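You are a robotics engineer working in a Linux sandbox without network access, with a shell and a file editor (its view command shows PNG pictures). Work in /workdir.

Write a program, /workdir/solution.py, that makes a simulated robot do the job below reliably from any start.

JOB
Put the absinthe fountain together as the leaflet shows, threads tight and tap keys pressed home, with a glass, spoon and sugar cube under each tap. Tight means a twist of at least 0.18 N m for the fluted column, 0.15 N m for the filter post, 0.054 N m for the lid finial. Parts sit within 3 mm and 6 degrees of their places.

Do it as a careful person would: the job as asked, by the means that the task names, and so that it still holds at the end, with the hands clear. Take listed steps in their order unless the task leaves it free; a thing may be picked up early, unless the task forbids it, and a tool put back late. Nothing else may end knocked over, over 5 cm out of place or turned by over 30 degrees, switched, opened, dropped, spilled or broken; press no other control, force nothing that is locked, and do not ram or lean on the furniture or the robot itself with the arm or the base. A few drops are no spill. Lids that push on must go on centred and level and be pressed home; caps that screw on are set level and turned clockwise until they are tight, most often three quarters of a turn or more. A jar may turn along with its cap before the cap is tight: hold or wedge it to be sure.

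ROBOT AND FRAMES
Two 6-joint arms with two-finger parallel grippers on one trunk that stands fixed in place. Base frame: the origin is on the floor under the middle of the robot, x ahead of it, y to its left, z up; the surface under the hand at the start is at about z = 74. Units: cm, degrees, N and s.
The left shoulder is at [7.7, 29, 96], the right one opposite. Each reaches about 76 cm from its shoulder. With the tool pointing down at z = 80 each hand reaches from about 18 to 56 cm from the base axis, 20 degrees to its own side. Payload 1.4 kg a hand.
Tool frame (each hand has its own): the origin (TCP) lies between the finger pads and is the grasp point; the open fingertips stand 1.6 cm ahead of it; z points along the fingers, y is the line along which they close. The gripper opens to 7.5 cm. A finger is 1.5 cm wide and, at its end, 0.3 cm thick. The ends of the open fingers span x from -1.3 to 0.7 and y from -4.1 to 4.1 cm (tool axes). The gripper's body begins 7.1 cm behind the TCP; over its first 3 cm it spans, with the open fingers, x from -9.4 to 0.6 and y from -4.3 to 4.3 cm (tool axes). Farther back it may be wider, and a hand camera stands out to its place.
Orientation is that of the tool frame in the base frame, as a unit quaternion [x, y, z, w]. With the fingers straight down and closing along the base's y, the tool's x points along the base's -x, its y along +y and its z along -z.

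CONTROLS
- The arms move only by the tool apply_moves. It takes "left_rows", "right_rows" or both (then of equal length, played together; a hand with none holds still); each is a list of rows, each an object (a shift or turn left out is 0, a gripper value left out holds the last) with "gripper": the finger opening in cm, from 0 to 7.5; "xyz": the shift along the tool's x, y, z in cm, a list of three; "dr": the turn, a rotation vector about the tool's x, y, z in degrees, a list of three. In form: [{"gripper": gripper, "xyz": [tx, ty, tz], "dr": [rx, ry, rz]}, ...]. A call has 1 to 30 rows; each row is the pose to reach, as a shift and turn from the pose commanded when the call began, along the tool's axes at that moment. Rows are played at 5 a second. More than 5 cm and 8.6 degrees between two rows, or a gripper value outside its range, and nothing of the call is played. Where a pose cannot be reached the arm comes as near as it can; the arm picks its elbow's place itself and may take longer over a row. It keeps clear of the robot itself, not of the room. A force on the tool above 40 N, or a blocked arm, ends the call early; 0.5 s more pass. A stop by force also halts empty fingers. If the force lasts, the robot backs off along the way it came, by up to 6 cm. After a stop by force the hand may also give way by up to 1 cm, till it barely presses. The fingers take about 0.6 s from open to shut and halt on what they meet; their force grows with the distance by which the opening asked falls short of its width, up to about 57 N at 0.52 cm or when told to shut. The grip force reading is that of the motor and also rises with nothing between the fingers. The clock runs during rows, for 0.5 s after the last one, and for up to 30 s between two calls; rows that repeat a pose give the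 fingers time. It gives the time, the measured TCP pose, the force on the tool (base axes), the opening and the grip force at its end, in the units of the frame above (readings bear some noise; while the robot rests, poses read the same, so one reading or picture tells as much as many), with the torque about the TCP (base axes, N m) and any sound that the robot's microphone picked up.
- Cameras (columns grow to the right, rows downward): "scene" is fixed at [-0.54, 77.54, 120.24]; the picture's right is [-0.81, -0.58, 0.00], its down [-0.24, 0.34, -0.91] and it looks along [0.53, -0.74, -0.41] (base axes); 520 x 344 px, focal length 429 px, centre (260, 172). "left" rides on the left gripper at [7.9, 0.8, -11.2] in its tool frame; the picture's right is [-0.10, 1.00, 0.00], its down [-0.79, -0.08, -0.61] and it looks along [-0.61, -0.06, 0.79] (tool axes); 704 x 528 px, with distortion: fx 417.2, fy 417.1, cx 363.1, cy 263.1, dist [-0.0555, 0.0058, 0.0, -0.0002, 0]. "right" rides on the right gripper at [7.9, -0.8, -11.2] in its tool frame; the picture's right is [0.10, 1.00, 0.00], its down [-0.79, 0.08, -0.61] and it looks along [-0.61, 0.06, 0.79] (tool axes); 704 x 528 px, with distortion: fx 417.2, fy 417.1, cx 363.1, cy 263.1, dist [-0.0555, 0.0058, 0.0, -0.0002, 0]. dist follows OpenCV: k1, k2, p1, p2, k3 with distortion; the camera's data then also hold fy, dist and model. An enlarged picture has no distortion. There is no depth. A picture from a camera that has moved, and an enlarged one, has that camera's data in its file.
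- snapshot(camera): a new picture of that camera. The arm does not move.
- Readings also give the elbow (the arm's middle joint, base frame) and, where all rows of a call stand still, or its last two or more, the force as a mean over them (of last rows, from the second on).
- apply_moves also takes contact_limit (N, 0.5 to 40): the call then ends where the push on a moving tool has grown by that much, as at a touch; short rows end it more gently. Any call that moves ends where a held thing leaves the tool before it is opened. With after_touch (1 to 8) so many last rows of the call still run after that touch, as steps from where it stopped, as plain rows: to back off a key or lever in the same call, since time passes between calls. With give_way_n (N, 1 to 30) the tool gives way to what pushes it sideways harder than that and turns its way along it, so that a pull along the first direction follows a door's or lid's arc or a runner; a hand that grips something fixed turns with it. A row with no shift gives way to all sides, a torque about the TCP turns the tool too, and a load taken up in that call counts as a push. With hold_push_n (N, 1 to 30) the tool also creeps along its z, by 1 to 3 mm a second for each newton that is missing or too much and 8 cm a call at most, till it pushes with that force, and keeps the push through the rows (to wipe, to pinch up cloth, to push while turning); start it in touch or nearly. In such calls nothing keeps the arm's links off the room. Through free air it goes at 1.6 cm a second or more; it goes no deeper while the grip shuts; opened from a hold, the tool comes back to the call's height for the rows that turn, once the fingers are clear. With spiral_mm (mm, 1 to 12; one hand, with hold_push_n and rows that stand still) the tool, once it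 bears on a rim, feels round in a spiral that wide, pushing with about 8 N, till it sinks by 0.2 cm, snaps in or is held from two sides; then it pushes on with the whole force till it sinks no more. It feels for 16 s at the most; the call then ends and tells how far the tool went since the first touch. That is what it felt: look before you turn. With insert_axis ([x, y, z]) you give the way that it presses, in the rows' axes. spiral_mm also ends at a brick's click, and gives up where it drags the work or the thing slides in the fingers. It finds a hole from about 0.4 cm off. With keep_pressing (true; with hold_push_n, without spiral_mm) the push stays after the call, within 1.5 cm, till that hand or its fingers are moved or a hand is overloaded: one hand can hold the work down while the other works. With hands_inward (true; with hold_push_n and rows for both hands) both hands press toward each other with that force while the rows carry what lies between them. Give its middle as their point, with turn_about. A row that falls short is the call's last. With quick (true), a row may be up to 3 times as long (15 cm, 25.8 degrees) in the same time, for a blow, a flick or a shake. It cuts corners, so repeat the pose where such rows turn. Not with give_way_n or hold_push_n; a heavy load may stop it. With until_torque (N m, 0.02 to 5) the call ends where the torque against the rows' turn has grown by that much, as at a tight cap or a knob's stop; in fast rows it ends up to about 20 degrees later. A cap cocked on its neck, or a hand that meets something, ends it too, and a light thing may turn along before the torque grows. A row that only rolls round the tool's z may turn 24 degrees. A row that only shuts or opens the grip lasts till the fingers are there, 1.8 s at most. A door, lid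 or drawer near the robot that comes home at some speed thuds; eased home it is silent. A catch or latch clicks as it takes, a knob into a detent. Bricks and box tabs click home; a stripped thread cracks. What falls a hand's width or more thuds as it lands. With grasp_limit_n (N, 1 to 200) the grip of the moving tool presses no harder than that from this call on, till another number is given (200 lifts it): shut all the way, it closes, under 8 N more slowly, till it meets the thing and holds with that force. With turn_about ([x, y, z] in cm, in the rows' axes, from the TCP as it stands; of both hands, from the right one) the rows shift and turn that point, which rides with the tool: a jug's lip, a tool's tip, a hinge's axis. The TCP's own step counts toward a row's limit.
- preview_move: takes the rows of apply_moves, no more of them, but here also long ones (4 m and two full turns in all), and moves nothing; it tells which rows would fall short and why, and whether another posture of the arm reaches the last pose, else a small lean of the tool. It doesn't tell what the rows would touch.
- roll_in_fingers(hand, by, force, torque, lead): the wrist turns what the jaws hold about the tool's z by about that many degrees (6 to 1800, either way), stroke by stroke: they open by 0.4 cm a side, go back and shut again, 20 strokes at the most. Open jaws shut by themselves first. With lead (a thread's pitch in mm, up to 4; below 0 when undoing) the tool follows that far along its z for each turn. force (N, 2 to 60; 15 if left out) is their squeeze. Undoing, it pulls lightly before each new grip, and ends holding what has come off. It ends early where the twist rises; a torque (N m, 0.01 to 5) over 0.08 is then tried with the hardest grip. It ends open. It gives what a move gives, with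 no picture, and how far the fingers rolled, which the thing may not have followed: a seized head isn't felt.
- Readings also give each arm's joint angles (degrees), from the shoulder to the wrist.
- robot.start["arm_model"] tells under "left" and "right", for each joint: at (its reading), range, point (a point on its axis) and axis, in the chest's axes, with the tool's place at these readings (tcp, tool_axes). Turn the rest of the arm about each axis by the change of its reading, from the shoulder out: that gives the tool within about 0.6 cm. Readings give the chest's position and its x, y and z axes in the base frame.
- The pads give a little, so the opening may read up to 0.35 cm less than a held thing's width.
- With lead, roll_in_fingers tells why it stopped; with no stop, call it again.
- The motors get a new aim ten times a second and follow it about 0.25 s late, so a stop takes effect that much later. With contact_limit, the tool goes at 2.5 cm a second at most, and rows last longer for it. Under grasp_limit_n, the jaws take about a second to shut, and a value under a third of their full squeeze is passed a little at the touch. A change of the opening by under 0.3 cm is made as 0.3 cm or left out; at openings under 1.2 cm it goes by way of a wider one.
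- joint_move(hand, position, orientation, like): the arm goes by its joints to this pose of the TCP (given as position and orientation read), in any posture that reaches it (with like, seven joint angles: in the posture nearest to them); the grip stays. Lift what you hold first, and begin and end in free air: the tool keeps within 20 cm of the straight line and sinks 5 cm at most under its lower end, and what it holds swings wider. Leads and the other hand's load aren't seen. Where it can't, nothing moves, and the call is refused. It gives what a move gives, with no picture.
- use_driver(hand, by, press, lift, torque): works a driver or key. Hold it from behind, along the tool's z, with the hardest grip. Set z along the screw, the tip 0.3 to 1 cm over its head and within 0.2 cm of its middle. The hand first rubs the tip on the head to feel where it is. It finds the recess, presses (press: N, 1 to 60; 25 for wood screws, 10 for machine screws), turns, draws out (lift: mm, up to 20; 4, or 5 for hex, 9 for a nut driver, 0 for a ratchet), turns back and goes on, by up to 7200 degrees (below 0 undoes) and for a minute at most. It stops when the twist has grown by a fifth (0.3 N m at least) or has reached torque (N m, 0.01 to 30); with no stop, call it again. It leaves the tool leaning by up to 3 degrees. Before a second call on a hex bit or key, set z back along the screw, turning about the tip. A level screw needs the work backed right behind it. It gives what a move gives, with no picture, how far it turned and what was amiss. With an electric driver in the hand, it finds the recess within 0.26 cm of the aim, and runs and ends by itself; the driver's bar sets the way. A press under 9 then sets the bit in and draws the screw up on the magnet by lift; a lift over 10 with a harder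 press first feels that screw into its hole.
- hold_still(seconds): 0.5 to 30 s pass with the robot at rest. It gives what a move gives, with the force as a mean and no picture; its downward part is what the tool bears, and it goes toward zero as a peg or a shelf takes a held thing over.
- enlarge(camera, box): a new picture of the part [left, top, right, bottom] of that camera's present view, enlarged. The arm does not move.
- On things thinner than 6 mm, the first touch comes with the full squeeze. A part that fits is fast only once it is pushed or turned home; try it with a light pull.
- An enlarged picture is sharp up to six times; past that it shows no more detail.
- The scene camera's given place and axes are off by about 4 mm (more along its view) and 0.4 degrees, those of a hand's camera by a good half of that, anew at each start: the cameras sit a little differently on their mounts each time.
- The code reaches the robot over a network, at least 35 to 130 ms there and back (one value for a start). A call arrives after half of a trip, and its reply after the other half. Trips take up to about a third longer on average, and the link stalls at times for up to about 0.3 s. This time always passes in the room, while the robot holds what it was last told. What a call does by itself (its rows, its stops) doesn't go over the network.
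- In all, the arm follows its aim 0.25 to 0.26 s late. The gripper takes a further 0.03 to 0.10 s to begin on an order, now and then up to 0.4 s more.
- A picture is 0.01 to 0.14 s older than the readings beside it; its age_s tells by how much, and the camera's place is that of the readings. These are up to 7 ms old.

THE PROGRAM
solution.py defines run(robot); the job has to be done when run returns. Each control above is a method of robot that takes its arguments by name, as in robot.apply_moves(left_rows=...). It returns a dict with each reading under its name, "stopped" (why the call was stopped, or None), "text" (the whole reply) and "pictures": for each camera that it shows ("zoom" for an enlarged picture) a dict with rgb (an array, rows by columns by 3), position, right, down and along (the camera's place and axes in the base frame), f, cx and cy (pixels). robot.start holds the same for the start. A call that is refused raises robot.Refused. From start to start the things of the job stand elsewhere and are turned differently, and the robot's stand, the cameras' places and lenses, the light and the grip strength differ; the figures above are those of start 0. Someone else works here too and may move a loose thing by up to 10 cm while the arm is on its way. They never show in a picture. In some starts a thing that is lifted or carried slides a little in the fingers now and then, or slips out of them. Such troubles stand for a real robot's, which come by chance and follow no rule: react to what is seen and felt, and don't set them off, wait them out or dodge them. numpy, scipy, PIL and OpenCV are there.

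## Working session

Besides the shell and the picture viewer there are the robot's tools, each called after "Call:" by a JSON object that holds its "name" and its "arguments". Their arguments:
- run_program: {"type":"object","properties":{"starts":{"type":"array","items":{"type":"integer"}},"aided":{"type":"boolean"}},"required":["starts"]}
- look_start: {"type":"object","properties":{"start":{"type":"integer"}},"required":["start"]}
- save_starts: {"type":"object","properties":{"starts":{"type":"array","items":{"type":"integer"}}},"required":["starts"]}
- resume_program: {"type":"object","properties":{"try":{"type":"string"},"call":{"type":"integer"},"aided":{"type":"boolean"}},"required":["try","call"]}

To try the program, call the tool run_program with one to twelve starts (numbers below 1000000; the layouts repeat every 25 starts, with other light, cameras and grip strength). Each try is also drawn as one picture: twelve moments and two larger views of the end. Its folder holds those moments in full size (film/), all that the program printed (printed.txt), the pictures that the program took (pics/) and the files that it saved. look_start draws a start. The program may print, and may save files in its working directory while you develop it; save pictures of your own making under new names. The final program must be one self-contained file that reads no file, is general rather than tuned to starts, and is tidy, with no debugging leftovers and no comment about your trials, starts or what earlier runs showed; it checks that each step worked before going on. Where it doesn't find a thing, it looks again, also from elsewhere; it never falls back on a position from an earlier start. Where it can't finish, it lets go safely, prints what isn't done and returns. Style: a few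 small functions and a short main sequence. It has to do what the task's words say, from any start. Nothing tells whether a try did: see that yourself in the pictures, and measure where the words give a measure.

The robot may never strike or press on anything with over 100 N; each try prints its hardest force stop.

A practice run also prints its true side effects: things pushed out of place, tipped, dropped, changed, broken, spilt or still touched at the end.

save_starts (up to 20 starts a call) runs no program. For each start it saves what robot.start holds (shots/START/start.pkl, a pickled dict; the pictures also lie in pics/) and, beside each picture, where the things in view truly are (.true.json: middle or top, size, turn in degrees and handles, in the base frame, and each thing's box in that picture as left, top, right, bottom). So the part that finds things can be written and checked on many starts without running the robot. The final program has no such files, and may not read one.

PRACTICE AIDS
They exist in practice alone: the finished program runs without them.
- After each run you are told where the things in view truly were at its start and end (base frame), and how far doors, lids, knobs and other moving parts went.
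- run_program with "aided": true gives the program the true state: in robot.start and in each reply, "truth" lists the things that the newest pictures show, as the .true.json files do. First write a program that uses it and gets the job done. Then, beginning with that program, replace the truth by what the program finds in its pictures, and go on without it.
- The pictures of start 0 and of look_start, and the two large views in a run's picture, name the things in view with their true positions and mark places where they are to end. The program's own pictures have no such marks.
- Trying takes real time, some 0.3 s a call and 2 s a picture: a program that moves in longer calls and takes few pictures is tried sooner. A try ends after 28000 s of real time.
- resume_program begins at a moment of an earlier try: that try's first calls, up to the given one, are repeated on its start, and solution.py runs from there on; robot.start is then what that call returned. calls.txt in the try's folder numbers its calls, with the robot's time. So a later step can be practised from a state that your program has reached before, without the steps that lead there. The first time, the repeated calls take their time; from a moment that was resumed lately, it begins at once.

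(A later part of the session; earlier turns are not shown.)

Call:
{"name": "run_program", "arguments": {"starts": [14,12,13,15,19,4,6], "aided": true}}

```text
start 14: the program crashed; ended at 2 s after 1 calls; force stops 0; side effects: none; picture: runs/042_start14/film.png
truly, at the start (base frame, cm): marble plinth middle [41.4, 6.9, 76.5], turned -95.0 degrees; bell foot middle [28.8, 27.2, 75.1], turned -89.0 degrees; green knop middle [49.1, 29.9, 74.8], turned 27.0 degrees; tap crosspiece middle [21.0, 7.0, 75.5], turned -90.0 degrees; rubber gasket middle [30.6, 0.6, 75.6], turned -81.0 degrees; fountain bowl middle [62.0, 22.6, 78.5], turned -81.0 degrees; domed lid middle [33.0, 37.1, 76.2], turned -84.0 degrees; pewter saucer middle [53.5, 6.9, 74.7], turned -163.0 degrees; absinthe glass middle [46.7, -15.7, 79.2], turned 126.0 degrees; slotted spoon middle [18.9, -22.7, 75.6], turned -96.0 degrees; sugar cube middle [26.3, 16.2, 74.7], turned 146.0 degrees; pewter saucer middle [35.7, -25.8, 74.7], turned 83.0 degrees; absinthe glass middle [51.1, -32.7, 79.2], turned -40.0 degrees; slotted spoon middle [24.3, -23.2, 75.6], turned -96.0 degrees; sugar cube middle [28.5, -4.8, 74.7], turned 72.0 degrees; fluted column middle [19.1, 37.3, 84.6], turned -83.0 degrees
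truly, at the end (base frame, cm): marble plinth middle [41.4, 6.9, 76.5], turned -95.0 degrees; bell foot middle [28.8, 27.2, 75.1], turned -89.0 degrees; green knop middle [49.1, 29.9, 74.8], turned 27.0 degrees; tap crosspiece middle [21.0, 7.0, 75.5], turned -90.0 degrees; rubber gasket middle [30.6, 0.6, 75.6], turned -81.0 degrees; fountain bowl middle [62.0, 22.6, 78.5], turned -81.0 degrees; domed lid middle [33.0, 37.1, 76.2], turned -84.0 degrees; pewter saucer middle [53.5, 6.9, 74.7], turned -163.0 degrees; absinthe glass middle [46.7, -15.7, 79.2], turned 126.0 degrees; slotted spoon middle [18.9, -22.7, 75.6], turned -96.0 degrees; sugar cube middle [26.3, 16.2, 74.7], turned 146.0 degrees; pewter saucer middle [35.7, -25.8, 74.7], turned 83.0 degrees; absinthe glass middle [51.1, -32.7, 79.2], turned -40.0 degrees; slotted spoon middle [24.3, -23.2, 75.6], turned -96.0 degrees; sugar cube middle [28.5, -4.8, 74.7], turned 72.0 degrees; fluted column middle [19.1, 37.3, 84.6], turned -83.0 degrees
Traceback (most recent call last):
  File "<string>", line 106, in run
  File "<string>", line 95, in begin
  File "/workdir/src/r_job.py", line 19, in find_things
    world.wake()
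    ~~~~~~~~~~^^
  File "/workdir/src/g_world.py", line 59, in wake
    arm.follow(np.linspace(arm.tool.angles, arm.tool.angles - (0, 11, 0, 0, 0, 0), 4), opening=0)
    ~~~~~~~~~~^^^^^^^^^^^^^^^^^^^^^^^^^^^^^^^^^^^^^^^^^^^^^^^^^^^^^^^^^^^^^^^^^^^^^^^^^^^^^^^^^^^
  File "<string>", line 4, in follow
  File "/workdir/src/f_motion.py", line 120, in follow
    return self.play(commands, opening, **options)
           ~~~~~~~~~^^^^^^^^^^^^^^^^^^^^^^^^^^^^^^
  File "/workdir/src/f_motion.py", line 86, in play
    reply = self.world.robot.apply_moves(
  File "<string>", line 17, in f
KeyError: 'yaws'

start 12: the program crashed; ended at 2 s after 1 calls; force stops 0; side effects: none; picture: runs/042_start12/film.png
truly, at the start (base frame, cm): marble plinth middle [49.0, 7.0, 76.5], turned -90.0 degrees; bell foot middle [40.9, 27.9, 75.1], turned -168.0 degrees; green knop middle [54.9, 31.8, 74.8], turned -100.0 degrees; tap crosspiece middle [27.9, 11.2, 75.5], turned 105.0 degrees; rubber gasket middle [37.0, 3.1, 75.6], turned -92.0 degrees; fountain bowl middle [70.2, 21.6, 78.5], turned -151.0 degrees; domed lid middle [53.3, 42.1, 76.2], turned 1.0 degrees; pewter saucer middle [47.8, -13.1, 74.7], turned -102.0 degrees; absinthe glass middle [60.2, -15.4, 79.2], turned -14.0 degrees; slotted spoon middle [30.6, -19.8, 75.6], turned -73.0 degrees; sugar cube middle [67.3, -1.5, 74.7], turned -16.0 degrees; pewter saucer middle [38.6, -4.8, 74.7], turned -16.0 degrees; absinthe glass middle [63.6, -24.6, 79.2], turned 172.0 degrees; slotted spoon middle [35.8, -18.2, 75.6], turned -73.0 degrees; sugar cube middle [36.6, 12.0, 74.7], turned 141.0 degrees; fluted column middle [30.3, 42.0, 84.6], turned -92.0 degrees
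truly, at the end (base frame, cm): marble plinth middle [49.0, 7.0, 76.5], turned -90.0 degrees; bell foot middle [40.9, 27.9, 75.1], turned -168.0 degrees; green knop middle [54.9, 31.8, 74.8], turned -100.0 degrees; tap crosspiece middle [27.9, 11.2, 75.5], turned 105.0 degrees; rubber gasket middle [37.0, 3.1, 75.6], turned -92.0 degrees; fountain bowl middle [70.2, 21.6, 78.5], turned -151.0 degrees; domed lid middle [53.3, 42.1, 76.2], turned 1.0 degrees; pewter saucer middle [47.8, -13.1, 74.7], turned -102.0 degrees; absinthe glass middle [60.2, -15.4, 79.2], turned -14.0 degrees; slotted spoon middle [30.6, -19.8, 75.6], turned -73.0 degrees; sugar cube middle [67.3, -1.5, 74.7], turned -16.0 degrees; pewter saucer middle [38.6, -4.8, 74.7], turned -16.0 degrees; absinthe glass middle [63.6, -24.6, 79.2], turned 172.0 degrees; slotted spoon middle [35.8, -18.2, 75.6], turned -73.0 degrees; sugar cube middle [36.6, 12.0, 74.7], turned 141.0 degrees; fluted column middle [30.3, 42.0, 84.6], turned -92.0 degrees
Traceback (most recent call last):
  File "<string>", line 106, in run
  File "<string>", line 95, in begin
  File "/workdir/src/r_job.py", line 19, in find_things
    world.wake()
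    ~~~~~~~~~~^^
  File "/workdir/src/g_world.py", line 59, in wake
    arm.follow(np.linspace(arm.tool.angles, arm.tool.angles - (0, 11, 0, 0, 0, 0), 4), opening=0)
    ~~~~~~~~~~^^^^^^^^^^^^^^^^^^^^^^^^^^^^^^^^^^^^^^^^^^^^^^^^^^^^^^^^^^^^^^^^^^^^^^^^^^^^^^^^^^^
  File "<string>", line 4, in follow
  File "/workdir/src/f_motion.py", line 120, in follow
    return self.play(commands, opening, **options)
           ~~~~~~~~~^^^^^^^^^^^^^^^^^^^^^^^^^^^^^^
  File "/workdir/src/f_motion.py", line 86, in play
    reply = self.world.robot.apply_moves(
  File "<string>", line 17, in f
KeyError: 'yaws'

start 13: the program crashed; ended at 2 s after 1 calls; force stops 0; side effects: none; picture: runs/042_start13/film.png
truly, at the start (base frame, cm): marble plinth middle [56.5, -13.7, 76.5], turned 90.0 degrees; bell foot middle [51.1, 6.8, 75.1], turned -83.0 degrees; green knop middle [45.8, -1.1, 74.8], turned 16.0 degrees; tap crosspiece middle [30.3, -10.0, 75.5], turned -104.0 degrees; rubber gasket middle [46.4, -20.4, 75.6], turned -60.0 degrees; fountain bowl middle [79.1, 10.6, 78.5], turned 99.0 degrees; domed lid middle [51.9, 20.0, 76.2], turned -87.0 degrees; pewter saucer middle [54.4, -34.4, 74.7], turned -81.0 degrees; absinthe glass middle [66.9, -40.6, 79.2], turned -168.0 degrees; slotted spoon middle [32.8, -40.0, 75.6], turned -96.0 degrees; sugar cube middle [38.8, -12.2, 74.7], turned -62.0 degrees; pewter saucer middle [50.9, -43.9, 74.7], turned -152.0 degrees; absinthe glass middle [67.9, -22.5, 79.2], turned 116.0 degrees; slotted spoon middle [38.1, -40.6, 75.6], turned -96.0 degrees; sugar cube middle [32.1, -26.7, 74.7], turned -1.0 degrees; fluted column middle [37.0, 21.2, 84.6], turned -90.0 degrees
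truly, at the end (base frame, cm): marble plinth middle [56.5, -13.7, 76.5], turned 90.0 degrees; bell foot middle [51.1, 6.8, 75.1], turned -83.0 degrees; green knop middle [45.8, -1.1, 74.8], turned 16.0 degrees; tap crosspiece middle [30.3, -10.0, 75.5], turned -104.0 degrees; rubber gasket middle [46.4, -20.4, 75.6], turned -60.0 degrees; fountain bowl middle [79.1, 10.6, 78.5], turned 99.0 degrees; domed lid middle [51.9, 20.0, 76.2], turned -87.0 degrees; pewter saucer middle [54.4, -34.4, 74.7], turned -81.0 degrees; absinthe glass middle [66.9, -40.6, 79.2], turned -168.0 degrees; slotted spoon middle [32.8, -40.0, 75.6], turned -96.0 degrees; sugar cube middle [38.8, -12.2, 74.7], turned -62.0 degrees; pewter saucer middle [50.9, -43.9, 74.7], turned -152.0 degrees; absinthe glass middle [67.9, -22.5, 79.2], turned 116.0 degrees; slotted spoon middle [38.1, -40.6, 75.6], turned -96.0 degrees; sugar cube middle [32.1, -26.7, 74.7], turned -1.0 degrees; fluted column middle [37.0, 21.2, 84.6], turned -90.0 degrees
Traceback (most recent call last):
  File "<string>", line 106, in run
  File "<string>", line 95, in begin
  File "/workdir/src/r_job.py", line 19, in find_things
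    world.wake()
    ~~~~~~~~~~^^
  File "/workdir/src/g_world.py", line 59, in wake
    arm.follow(np.linspace(arm.tool.angles, arm.tool.angles - (0, 11, 0, 0, 0, 0), 4), opening=0)
    ~~~~~~~~~~^^^^^^^^^^^^^^^^^^^^^^^^^^^^^^^^^^^^^^^^^^^^^^^^^^^^^^^^^^^^^^^^^^^^^^^^^^^^^^^^^^^
  File "<string>", line 4, in follow
  File "/workdir/src/f_motion.py", line 120, in follow
    return self.play(commands, opening, **options)
           ~~~~~~~~~^^^^^^^^^^^^^^^^^^^^^^^^^^^^^^
  File "/workdir/src/f_motion.py", line 86, in play
    reply = self.world.robot.apply_moves(
  File "<string>", line 17, in f
KeyError: 'yaws'

start 15: the program crashed; ended at 2 s after 1 calls; force stops 0; side effects: none; picture: runs/042_start15/film.png
truly, at the start (base frame, cm): marble plinth middle [43.3, -7.3, 76.5], turned -89.0 degrees; bell foot middle [34.8, 12.4, 75.1], turned -90.0 degrees; green knop middle [58.4, -13.0, 74.8], turned 83.0 degrees; tap crosspiece middle [23.2, -10.0, 75.5], turned -92.0 degrees; rubber gasket middle [31.7, -4.0, 75.6], turned -103.0 degrees; fountain bowl middle [67.4, 13.2, 78.5], turned 40.0 degrees; domed lid middle [42.5, 24.0, 76.2], turned -89.0 degrees; pewter saucer middle [60.1, -23.5, 74.7], turned 150.0 degrees; absinthe glass middle [50.6, -33.3, 79.2], turned 95.0 degrees; slotted spoon middle [23.1, -34.8, 75.6], turned -90.0 degrees; sugar cube middle [34.8, 1.4, 74.7], turned -159.0 degrees; pewter saucer middle [41.2, -43.1, 74.7], turned -117.0 degrees; absinthe glass middle [53.8, -41.4, 79.2], turned 2.0 degrees; slotted spoon middle [28.5, -34.8, 75.6], turned -90.0 degrees; sugar cube middle [40.1, -27.5, 74.7], turned -119.0 degrees; fluted column middle [36.0, 26.7, 76.5], turned -87.0 degrees
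truly, at the end (base frame, cm): marble plinth middle [43.3, -7.3, 76.5], turned -89.0 degrees; bell foot middle [34.8, 12.4, 75.1], turned -90.0 degrees; green knop middle [58.4, -13.0, 74.8], turned 83.0 degrees; tap crosspiece middle [23.2, -10.0, 75.5], turned -92.0 degrees; rubber gasket middle [31.7, -4.0, 75.6], turned -103.0 degrees; fountain bowl middle [67.4, 13.2, 78.5], turned 40.0 degrees; domed lid middle [42.5, 24.0, 76.2], turned -89.0 degrees; pewter saucer middle [60.1, -23.5, 74.7], turned 150.0 degrees; absinthe glass middle [50.6, -33.3, 79.2], turned 95.0 degrees; slotted spoon middle [23.1, -34.8, 75.6], turned -90.0 degrees; sugar cube middle [34.8, 1.4, 74.7], turned -159.0 degrees; pewter saucer middle [41.2, -43.1, 74.7], turned -117.0 degrees; absinthe glass middle [53.8, -41.4, 79.2], turned 2.0 degrees; slotted spoon middle [28.5, -34.8, 75.6], turned -90.0 degrees; sugar cube middle [40.1, -27.5, 74.7], turned -119.0 degrees; fluted column middle [36.0, 26.7, 76.5], turned -87.0 degrees
Traceback (most recent call last):
  File "<string>", line 106, in run
  File "<string>", line 95, in begin
  File "/workdir/src/r_job.py", line 19, in find_things
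    world.wake()
    ~~~~~~~~~~^^
  File "/workdir/src/g_world.py", line 59, in wake
    arm.follow(np.linspace(arm.tool.angles, arm.tool.angles - (0, 11, 0, 0, 0, 0), 4), opening=0)
    ~~~~~~~~~~^^^^^^^^^^^^^^^^^^^^^^^^^^^^^^^^^^^^^^^^^^^^^^^^^^^^^^^^^^^^^^^^^^^^^^^^^^^^^^^^^^^
  File "<string>", line 4, in follow
  File "/workdir/src/f_motion.py", line 120, in follow
    return self.play(commands, opening, **options)
           ~~~~~~~~~^^^^^^^^^^^^^^^^^^^^^^^^^^^^^^
  File "/workdir/src/f_motion.py", line 86, in play
    reply = self.world.robot.apply_moves(
  File "<string>", line 17, in f
KeyError: 'yaws'

start 19: the program crashed; ended at 2 s after 1 calls; force stops 0; side effects: none; picture: runs/042_start19/film.png
truly, at the start (base frame, cm): marble plinth middle [44.0, -8.0, 76.5], turned -90.0 degrees; bell foot middle [41.5, 11.6, 75.1], turned 5.0 degrees; green knop middle [53.3, -8.6, 74.8], turned -132.0 degrees; tap crosspiece middle [23.8, -6.2, 75.5], turned -84.0 degrees; rubber gasket middle [32.2, -18.8, 75.6], turned -92.0 degrees; fountain bowl middle [58.8, 6.2, 78.5], turned -25.0 degrees; domed lid middle [47.4, 21.9, 76.2], turned 171.0 degrees; pewter saucer middle [55.9, -17.0, 74.7], turned 116.0 degrees; absinthe glass middle [45.0, -34.0, 79.2], turned 96.0 degrees; slotted spoon middle [23.1, -36.0, 75.6], turned -97.0 degrees; sugar cube middle [44.5, -25.9, 74.7], turned -128.0 degrees; pewter saucer middle [38.9, -44.7, 74.7], turned -174.0 degrees; absinthe glass middle [51.7, -44.0, 79.2], turned -178.0 degrees; slotted spoon middle [28.5, -36.7, 75.6], turned -97.0 degrees; sugar cube middle [49.6, -27.0, 74.7], turned -69.0 degrees; fluted column middle [26.3, 24.8, 84.6], turned -66.0 degrees
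truly, at the end (base frame, cm): marble plinth middle [44.0, -8.0, 76.5], turned -90.0 degrees; bell foot middle [41.5, 11.6, 75.1], turned 5.0 degrees; green knop middle [53.3, -8.6, 74.8], turned -132.0 degrees; tap crosspiece middle [23.8, -6.2, 75.5], turned -84.0 degrees; rubber gasket middle [32.2, -18.8, 75.6], turned -92.0 degrees; fountain bowl middle [58.8, 6.2, 78.5], turned -25.0 degrees; domed lid middle [47.4, 21.9, 76.2], turned 171.0 degrees; pewter saucer middle [55.9, -17.0, 74.7], turned 116.0 degrees; absinthe glass middle [45.0, -34.0, 79.2], turned 96.0 degrees; slotted spoon middle [23.1, -36.0, 75.6], turned -97.0 degrees; sugar cube middle [44.5, -25.9, 74.7], turned -128.0 degrees; pewter saucer middle [38.9, -44.7, 74.7], turned -174.0 degrees; absinthe glass middle [51.7, -44.0, 79.2], turned -178.0 degrees; slotted spoon middle [28.5, -36.7, 75.6], turned -97.0 degrees; sugar cube middle [49.6, -27.0, 74.7], turned -69.0 degrees; fluted column middle [26.3, 24.8, 84.6], turned -66.0 degrees
Traceback (most recent call last):
  File "<string>", line 106, in run
  File "<string>", line 95, in begin
  File "/workdir/src/r_job.py", line 19, in find_things
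    world.wake()
    ~~~~~~~~~~^^
  File "/workdir/src/g_world.py", line 59, in wake
    arm.follow(np.linspace(arm.tool.angles, arm.tool.angles - (0, 11, 0, 0, 0, 0), 4), opening=0)
    ~~~~~~~~~~^^^^^^^^^^^^^^^^^^^^^^^^^^^^^^^^^^^^^^^^^^^^^^^^^^^^^^^^^^^^^^^^^^^^^^^^^^^^^^^^^^^
  File "<string>", line 4, in follow
  File "/workdir/src/f_motion.py", line 120, in follow
    return self.play(commands, opening, **options)
           ~~~~~~~~~^^^^^^^^^^^^^^^^^^^^^^^^^^^^^^
  File "/workdir/src/f_motion.py", line 86, in play
    reply = self.world.robot.apply_moves(
  File "<string>", line 17, in f
KeyError: 'yaws'

start 4: the program crashed; ended at 2 s after 1 calls; force stops 0; side effects: none; picture: runs/042_start4/film.png
truly, at the start (base frame, cm): marble plinth middle [39.0, -3.0, 76.5], turned -90.0 degrees; bell foot middle [30.8, 21.7, 75.1], turned 19.0 degrees; green knop middle [27.0, -0.8, 74.8], turned -75.0 degrees; tap crosspiece middle [19.9, -2.9, 75.5], turned 94.0 degrees; rubber gasket middle [29.4, -12.3, 75.6], turned -101.0 degrees; fountain bowl middle [60.4, 12.8, 78.5], turned -166.0 degrees; domed lid middle [56.9, 26.9, 76.2], turned 38.0 degrees; pewter saucer middle [34.5, -30.8, 74.7], turned -4.0 degrees; absinthe glass middle [45.7, -31.5, 79.2], turned 155.0 degrees; slotted spoon middle [19.8, -30.8, 75.6], turned -91.0 degrees; sugar cube middle [40.0, -24.7, 74.7], turned 147.0 degrees; pewter saucer middle [34.1, -39.7, 74.7], turned -55.0 degrees; absinthe glass middle [45.5, -41.7, 79.2], turned 143.0 degrees; slotted spoon middle [25.2, -30.9, 75.6], turned -91.0 degrees; sugar cube middle [27.5, 13.5, 74.7], turned 78.0 degrees; fluted column middle [18.2, 32.4, 84.6], turned -84.0 degrees
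truly, at the end (base frame, cm): marble plinth middle [39.0, -3.0, 76.5], turned -90.0 degrees; bell foot middle [30.8, 21.7, 75.1], turned 19.0 degrees; green knop middle [27.0, -0.8, 74.8], turned -75.0 degrees; tap crosspiece middle [19.9, -2.9, 75.5], turned 94.0 degrees; rubber gasket middle [29.4, -12.3, 75.6], turned -101.0 degrees; fountain bowl middle [60.4, 12.8, 78.5], turned -166.0 degrees; domed lid middle [56.9, 26.9, 76.2], turned 38.0 degrees; pewter saucer middle [34.5, -30.8, 74.7], turned -4.0 degrees; absinthe glass middle [45.7, -31.5, 79.2], turned 155.0 degrees; slotted spoon middle [19.8, -30.8, 75.6], turned -91.0 degrees; sugar cube middle [40.0, -24.7, 74.7], turned 147.0 degrees; pewter saucer middle [34.1, -39.7, 74.7], turned -55.0 degrees; absinthe glass middle [45.5, -41.7, 79.2], turned 143.0 degrees; slotted spoon middle [25.2, -30.9, 75.6], turned -91.0 degrees; sugar cube middle [27.5, 13.5, 74.7], turned 78.0 degrees; fluted column middle [18.2, 32.4, 84.6], turned -84.0 degrees
Traceback (most recent call last):
  File "<string>", line 106, in run
  File "<string>", line 95, in begin
  File "/workdir/src/r_job.py", line 19, in find_things
    world.wake()
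    ~~~~~~~~~~^^
  File "/workdir/src/g_world.py", line 59, in wake
    arm.follow(np.linspace(arm.tool.angles, arm.tool.angles - (0, 11, 0, 0, 0, 0), 4), opening=0)
    ~~~~~~~~~~^^^^^^^^^^^^^^^^^^^^^^^^^^^^^^^^^^^^^^^^^^^^^^^^^^^^^^^^^^^^^^^^^^^^^^^^^^^^^^^^^^^
  File "<string>", line 4, in follow
  File "/workdir/src/f_motion.py", line 120, in follow
    return self.play(commands, opening, **options)
           ~~~~~~~~~^^^^^^^^^^^^^^^^^^^^^^^^^^^^^^
  File "/workdir/src/f_motion.py", line 86, in play
    reply = self.world.robot.apply_moves(
  File "<string>", line 17, in f
KeyError: 'yaws'

start 6: the program crashed; ended at 2 s after 1 calls; force stops 0; side effects: none; picture: runs/042_start6/film.png
truly, at the start (base frame, cm): marble plinth middle [39.0, -8.0, 76.5], turned -90.0 degrees; bell foot middle [31.6, 13.6, 75.1], turned -83.0 degrees; green knop middle [57.2, -0.5, 74.8], turned -147.0 degrees; tap crosspiece middle [17.7, -5.6, 75.5], turned -93.0 degrees; rubber gasket middle [26.7, -19.6, 75.6], turned -76.0 degrees; fountain bowl middle [65.0, 11.9, 78.5], turned -97.0 degrees; domed lid middle [47.0, 22.3, 76.2], turned -71.0 degrees; pewter saucer middle [44.5, -44.0, 74.7], turned 0.0 degrees; absinthe glass middle [52.5, -15.9, 79.2], turned 117.0 degrees; slotted spoon middle [20.6, -37.1, 75.6], turned -94.0 degrees; sugar cube middle [49.0, -30.7, 74.7], turned 58.0 degrees; pewter saucer middle [33.4, -42.6, 74.7], turned -97.0 degrees; absinthe glass middle [40.8, -29.8, 79.2], turned -26.0 degrees; slotted spoon middle [25.9, -37.4, 75.6], turned -94.0 degrees; sugar cube middle [31.1, -29.9, 74.7], turned -135.0 degrees; fluted column middle [20.9, 26.2, 84.6], turned -79.0 degrees
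truly, at the end (base frame, cm): marble plinth middle [39.0, -8.0, 76.5], turned -90.0 degrees; bell foot middle [31.6, 13.6, 75.1], turned -83.0 degrees; green knop middle [57.2, -0.5, 74.8], turned -147.0 degrees; tap crosspiece middle [17.7, -5.6, 75.5], turned -93.0 degrees; rubber gasket middle [26.7, -19.6, 75.6], turned -76.0 degrees; fountain bowl middle [65.0, 11.9, 78.5], turned -97.0 degrees; domed lid middle [47.0, 22.3, 76.2], turned -71.0 degrees; pewter saucer middle [44.5, -44.0, 74.7], turned 0.0 degrees; absinthe glass middle [52.5, -15.9, 79.2], turned 117.0 degrees; slotted spoon middle [20.6, -37.1, 75.6], turned -94.0 degrees; sugar cube middle [49.0, -30.7, 74.7], turned 58.0 degrees; pewter saucer middle [33.4, -42.6, 74.7], turned -97.0 degrees; absinthe glass middle [40.8, -29.8, 79.2], turned -26.0 degrees; slotted spoon middle [25.9, -37.4, 75.6], turned -94.0 degrees; sugar cube middle [31.1, -29.9, 74.7], turned -135.0 degrees; fluted column middle [20.9, 26.2, 84.6], turned -79.0 degrees
Traceback (most recent call last):
  File "<string>", line 106, in run
  File "<string>", line 95, in begin
  File "/workdir/src/r_job.py", line 19, in find_things
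    world.wake()
    ~~~~~~~~~~^^
  File "/workdir/src/g_world.py", line 59, in wake
    arm.follow(np.linspace(arm.tool.angles, arm.tool.angles - (0, 11, 0, 0, 0, 0), 4), opening=0)
    ~~~~~~~~~~^^^^^^^^^^^^^^^^^^^^^^^^^^^^^^^^^^^^^^^^^^^^^^^^^^^^^^^^^^^^^^^^^^^^^^^^^^^^^^^^^^^
  File "<string>", line 4, in follow
  File "/workdir/src/f_motion.py", line 120, in follow
    return self.play(commands, opening, **options)
           ~~~~~~~~~^^^^^^^^^^^^^^^^^^^^^^^^^^^^^^
  File "/workdir/src/f_motion.py", line 86, in play
    reply = self.world.robot.apply_moves(
  File "<string>", line 17, in f
KeyError: 'yaws'
```

```bash
cd /workdir; cat solution.py | head -20; wc -l src/*.py tools/dev.py; cat tools/dev.py; cat tmp/exp14.py
```

```text
exec(open('/workdir/tools/dev.py').read())
exec(open('/workdir/tmp/exp14.py').read())
run=guard(spoons if os.getcwd().endswith('start14') else whole)
   123 src/a_head.py
   216 src/b_shapes.py
   104 src/c_arm.py
   137 src/d_filter.py
   129 src/e_vision.py
   304 src/f_motion.py
   182 src/g_world.py
   337 src/h_find.py
   247 src/k_plan.py
   317 src/m_hands.py
   182 src/r_job.py
   119 tools/dev.py
  2397 total
exec(open('/workdir/tools/lib.py').read())
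import traceback, io
DEV=dict(calls=0,pics=0,log=None,t0=time.time(),rt=0,truth=None,save=True,last=None,names=[])
def log(*a):
    if DEV['log'] is None: DEV['log']=open('log.txt','w')
    print('[%d]'%DEV['calls'],*a,file=DEV['log'],flush=True)
class Rec:
    def __init__(s,robot): s.r=robot; s.start=robot.start; s.Refused=robot.Refused
    def __getattr__(s,n):
        def f(**k):
            t=time.time()
            try: r=getattr(s.r,n)(**k)
            finally: DEV['calls']+=1; DEV['rt']+=time.time()-t
            if 'truth' in r: DEV['truth']=r['truth']['things'] if isinstance(r['truth'],dict) else r['truth']
            if 'truth' in r:
                y={t['name'].split()[-1]:t['yaw'] for t in DEV['truth'] if t['centre'][2]>86.3 and t['name'].split()[-1] in('column','crosspiece','bowl','lid','knop','post','finial')}
                ch={k:v for k,v in y.items() if DEV.setdefault('yaws',{}).get(k)!=v}; DEV['yaws'].update(y)
                if ch and 'bowl' in DEV['yaws']: log('YAW',ch)
            if n in('snapshot','enlarge'):
                DEV['pics']+=1
            else:
                DEV['last']=r
                for line in r['text'].splitlines():
                    if any(w in line.lower() for w in('sound','heard','click','thud','crack','stopp','out of reach','leant')): log('TEXT',line)
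            return r
        return f
class Pick(pickle.Pickler):
    def persistent_id(s,o):
        if isinstance(o,Shape): return ([k for k,v in SHAPES.items() if v is o]+['none'])[0]
        if isinstance(o,Rec): return 'robot'
class Unp(pickle.Unpickler):
    def persistent_load(s,k): return s.robot if k=='robot' else SHAPES.get(k)
    def find_class(s,m,n): return globals()[n] if n in ('World','Arm','Body','Joints','Filter','Picture','Place','Hold','Hull','Move') else super().find_class(m,n)
def checkpoint(w,name):
    import types
    m=sys.modules.setdefault(World.__module__,types.ModuleType(World.__module__))
    for c in(World,Arm,Body,Joints,Filter,Picture,Place,Hold,Hull,Move): setattr(m,c.__name__,c)
    key=tuple(round(float(v),2) for a in('left','right') for v in DEV['last'][a+'_position'])
    with open('ck_%s_%d.pkl'%(name,DEV['calls']),'wb') as f: pickle.dump((key,DEV['calls'],DEV['last']['time_s']),f); Pick(f).dump(w)
    log('CHECKPOINT',name)
def patch(w):
    w.wary=False; w.cameras=[w.scene]+[a.camera for a in w.arms]
    for a in w.arms: a.state=(a.tool.read,a.opening); a.trimmed=getattr(a,'trimmed',a.tool.angles)
    for t in w.things: t.home=getattr(t,'home',t.pose)
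    for t in w.things: t.steps=getattr(t,'steps',0)
    if not hasattr(w,'parts'):
        for t in w.things: t.mishaps=0
        for a in w.arms: a.hold=None
        w.parts=[t for k,*_ in LEAFLET for t in sorted(w.things,key=lambda t:(t in w.loose,w.loose.index(t) if t in w.loose else 0)) if t.kind==k]
    return w
def resume(robot):
    key=np.array([v for a in('left','right') for v in robot.start.get(a+'_position',[0]*3)])
    for p in sorted(glob.glob('/workdir/runs/*/ck_*.pkl'),reverse=True):
        with open(p,'rb') as f:
            k,n,t=pickle.load(f)
            if abs(key-k).max()<.05:
                u=Unp(f); u.robot=robot; w=patch(u.load()); DEV['calls']=n; DEV['last']=robot.start; print('resumed',p[14:]); return w
    raise SystemExit('no checkpoint')
def mark(w,name):
    r=w.robot.hold_still(seconds=.5)
    for a in w.arms: a.sense(r)
    checkpoint(w,name)
_measure=World.measure
def measure(w,picture,thing,*a,**k):
    before=inv(picture.camera.pose)@thing.pose
    fit=_measure(w,picture,thing,*a,**k); fit.used=fit.score>SEEN
    if not hasattr(picture,'free') and DEV['save']:
        if not hasattr(picture,'im'): picture.im=bgr(picture); picture.n=DEV['calls']; picture.fits=[]
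        bl=w.blockers(picture.camera,thing)
        px=visible_edges(picture,thing.shape,fit.pose,bl)[0]
        for u in px: cv2.circle(picture.im,tuple((u*16).astype(int)),22,(0,255,0) if fit.used else (0,0,255),-1,cv2.LINE_AA,4)
        os.makedirs('ov',exist_ok=True); cv2.imwrite('ov/%04d.jpg'%picture.n,picture.im)
        d=apply(fit.pose,thing.shape.middle)-apply(before,thing.shape.middle)
        log('  see',picture.camera.kind,thing.kind,'%.2f/%.2f n=%d'%(fit.score,fit.least,len(px)),'shift',d,'turn %.1f'%norm(fit.twist[:3]))
        picture.fits.append((thing.kind,fit.pose,fit.score,[(t.kind,inv(picture.camera.pose)@t.pose) for t in w.things if t is not thing],[T for s,T in bl[-11:]]))
        with open('ov/%04d.pkl'%picture.n,'wb') as f: pickle.dump(dict(f=picture.f,centre=picture.centre,warp=picture.warp,cam=picture.camera.kind,pose=picture.camera.pose,fits=picture.fits,jpg=cv2.imencode('.jpg',picture.rgb,[1,95])[1]),f)
    return fit
World.measure=measure
def traced(name,show=lambda *a,**k:''):
    owner,attr=(globals()[name.split('.')[0]],name.split('.')[1]) if '.' in name else (None,name)
    f=getattr(owner,attr) if owner else globals()[attr]
    def g(*a,**k):
        try: r=f(*a,**k)
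        except Failed as e: log(attr,'FAILED',e); raise
        log(attr,show(r,*a,**k)); return r
    setattr(owner,attr,g) if owner else globals().__setitem__(attr,g)
def miss(arm,goal): return 'miss %s %.1fdeg'%(arm.tool.pose[:3,3]-goal[:3,3],norm(turn_of(inv(goal)@arm.tool.pose)))
traced('Arm.slide',lambda r,arm,goal,*a,**k:'%s %s %s F%s'%(arm.name,miss(arm,goal),a,np.array(r[arm.name+'_ft_force'])))
traced('Arm.travel',lambda r,arm,goal,*a,**k:'%s to %s %s'%(arm.name,goal[:3,3],miss(arm,goal)))
traced('Arm.grip',lambda r,arm,*a,**k:'%s %s -> %.2f %.1fN'%(arm.name,a,arm.opening,DEV['last'][arm.name+'_grasp_force']))
for _f in sorted(glob.glob('/workdir/tools/trace*.py')): exec(open(_f).read())
def begin(robot):
    robot=Rec(robot)
    if robot.start.get('time_s',1)>0: return resume(robot)
    w=World(robot); find_things(w)
    r=robot.hold_still(seconds=.5)
    for a in w.arms: a.sense(r)
    assign_places(w); log('stock',[(t.kind,np.round(t.position,1).tolist(),round(lean(t.pose))) for t in w.things])
    checkpoint(w,'stock'); return w
_print=print
def print(*a,**k):
    if a[0]=='Trouble:': DEV.setdefault('troubles',[]).append(str(a[1]))
    else: _print(*a,**k)
def guard(f):
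    def run(robot):
        try: f(begin(robot))
        except Failed as e: print('FAILED',e); log(traceback.format_exc())
        import resource
        print(dict(collections.Counter(t for t in DEV.get('troubles',[]) if 'rolled' not in t)))
        print('calls',DEV['calls'],'pics',DEV['pics'],'real %.0f robot %.0f cpu %.0f mem %.0f'%(time.time()-DEV['t0'],DEV['rt'],time.process_time(),resource.getrusage(0).ru_maxrss/1e3))
    return run
def whole(w):
    if DEV['calls']<70 and not getattr(w,'fetched',0):
        clear_ways(w); log('FETCHED')
        w.fetched=1
    assemble(w)
    w.stand_back()
    print('END',[t.kind for t in w.loose]); mark(w,'end')
def get(w,kind): return [t for t in w.things if t.kind==kind][0]
def spoons(w):
    sp=max((t for t in w.things if t.kind=='spoon'),key=lambda t:t.position[0]); arm=w.arms[1]
    for ln,depth,sq in((26,.7,20),(30,.7,20),(30,.95,20),(34,.95,20),(34,.95,8),(34,.7,8),(38,.95,8)):
        hs=holds((8.2,0,.1),(96,96,96),depth,1.2,sq,1.3,leans=(ln,-ln),use='move')
        hold=min(hs,key=lambda h:(sp.pose@h.pose)[0,2])
        try:
            watch(w,arm,[sp],sp.position,[sp.pose@hold.pose,hold.away(sp.pose@hold.pose)])
            sp.loosen([0,0,6,.5,.5,0]); reach_for(w,arm,sp,hold,hold.pose)
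            arm.grip(0,sq); arm.grip(0,rows=1); o=arm.opening; arm.glide(rise(1)@arm.tool.pose,.5); w.take(arm.camera)
            print(ln,depth,sq,'%.2f %.2f'%(o,arm.opening),[(t['centre'][0],t['tilt']) for t in DEV['truth'] if 'slotted' in t['name']])
            arm.glide(rise(-1)@arm.tool.pose,.5); draw_back(arm,2.5)
        except Failed as e: print(ln,e); recover(w,e)
```

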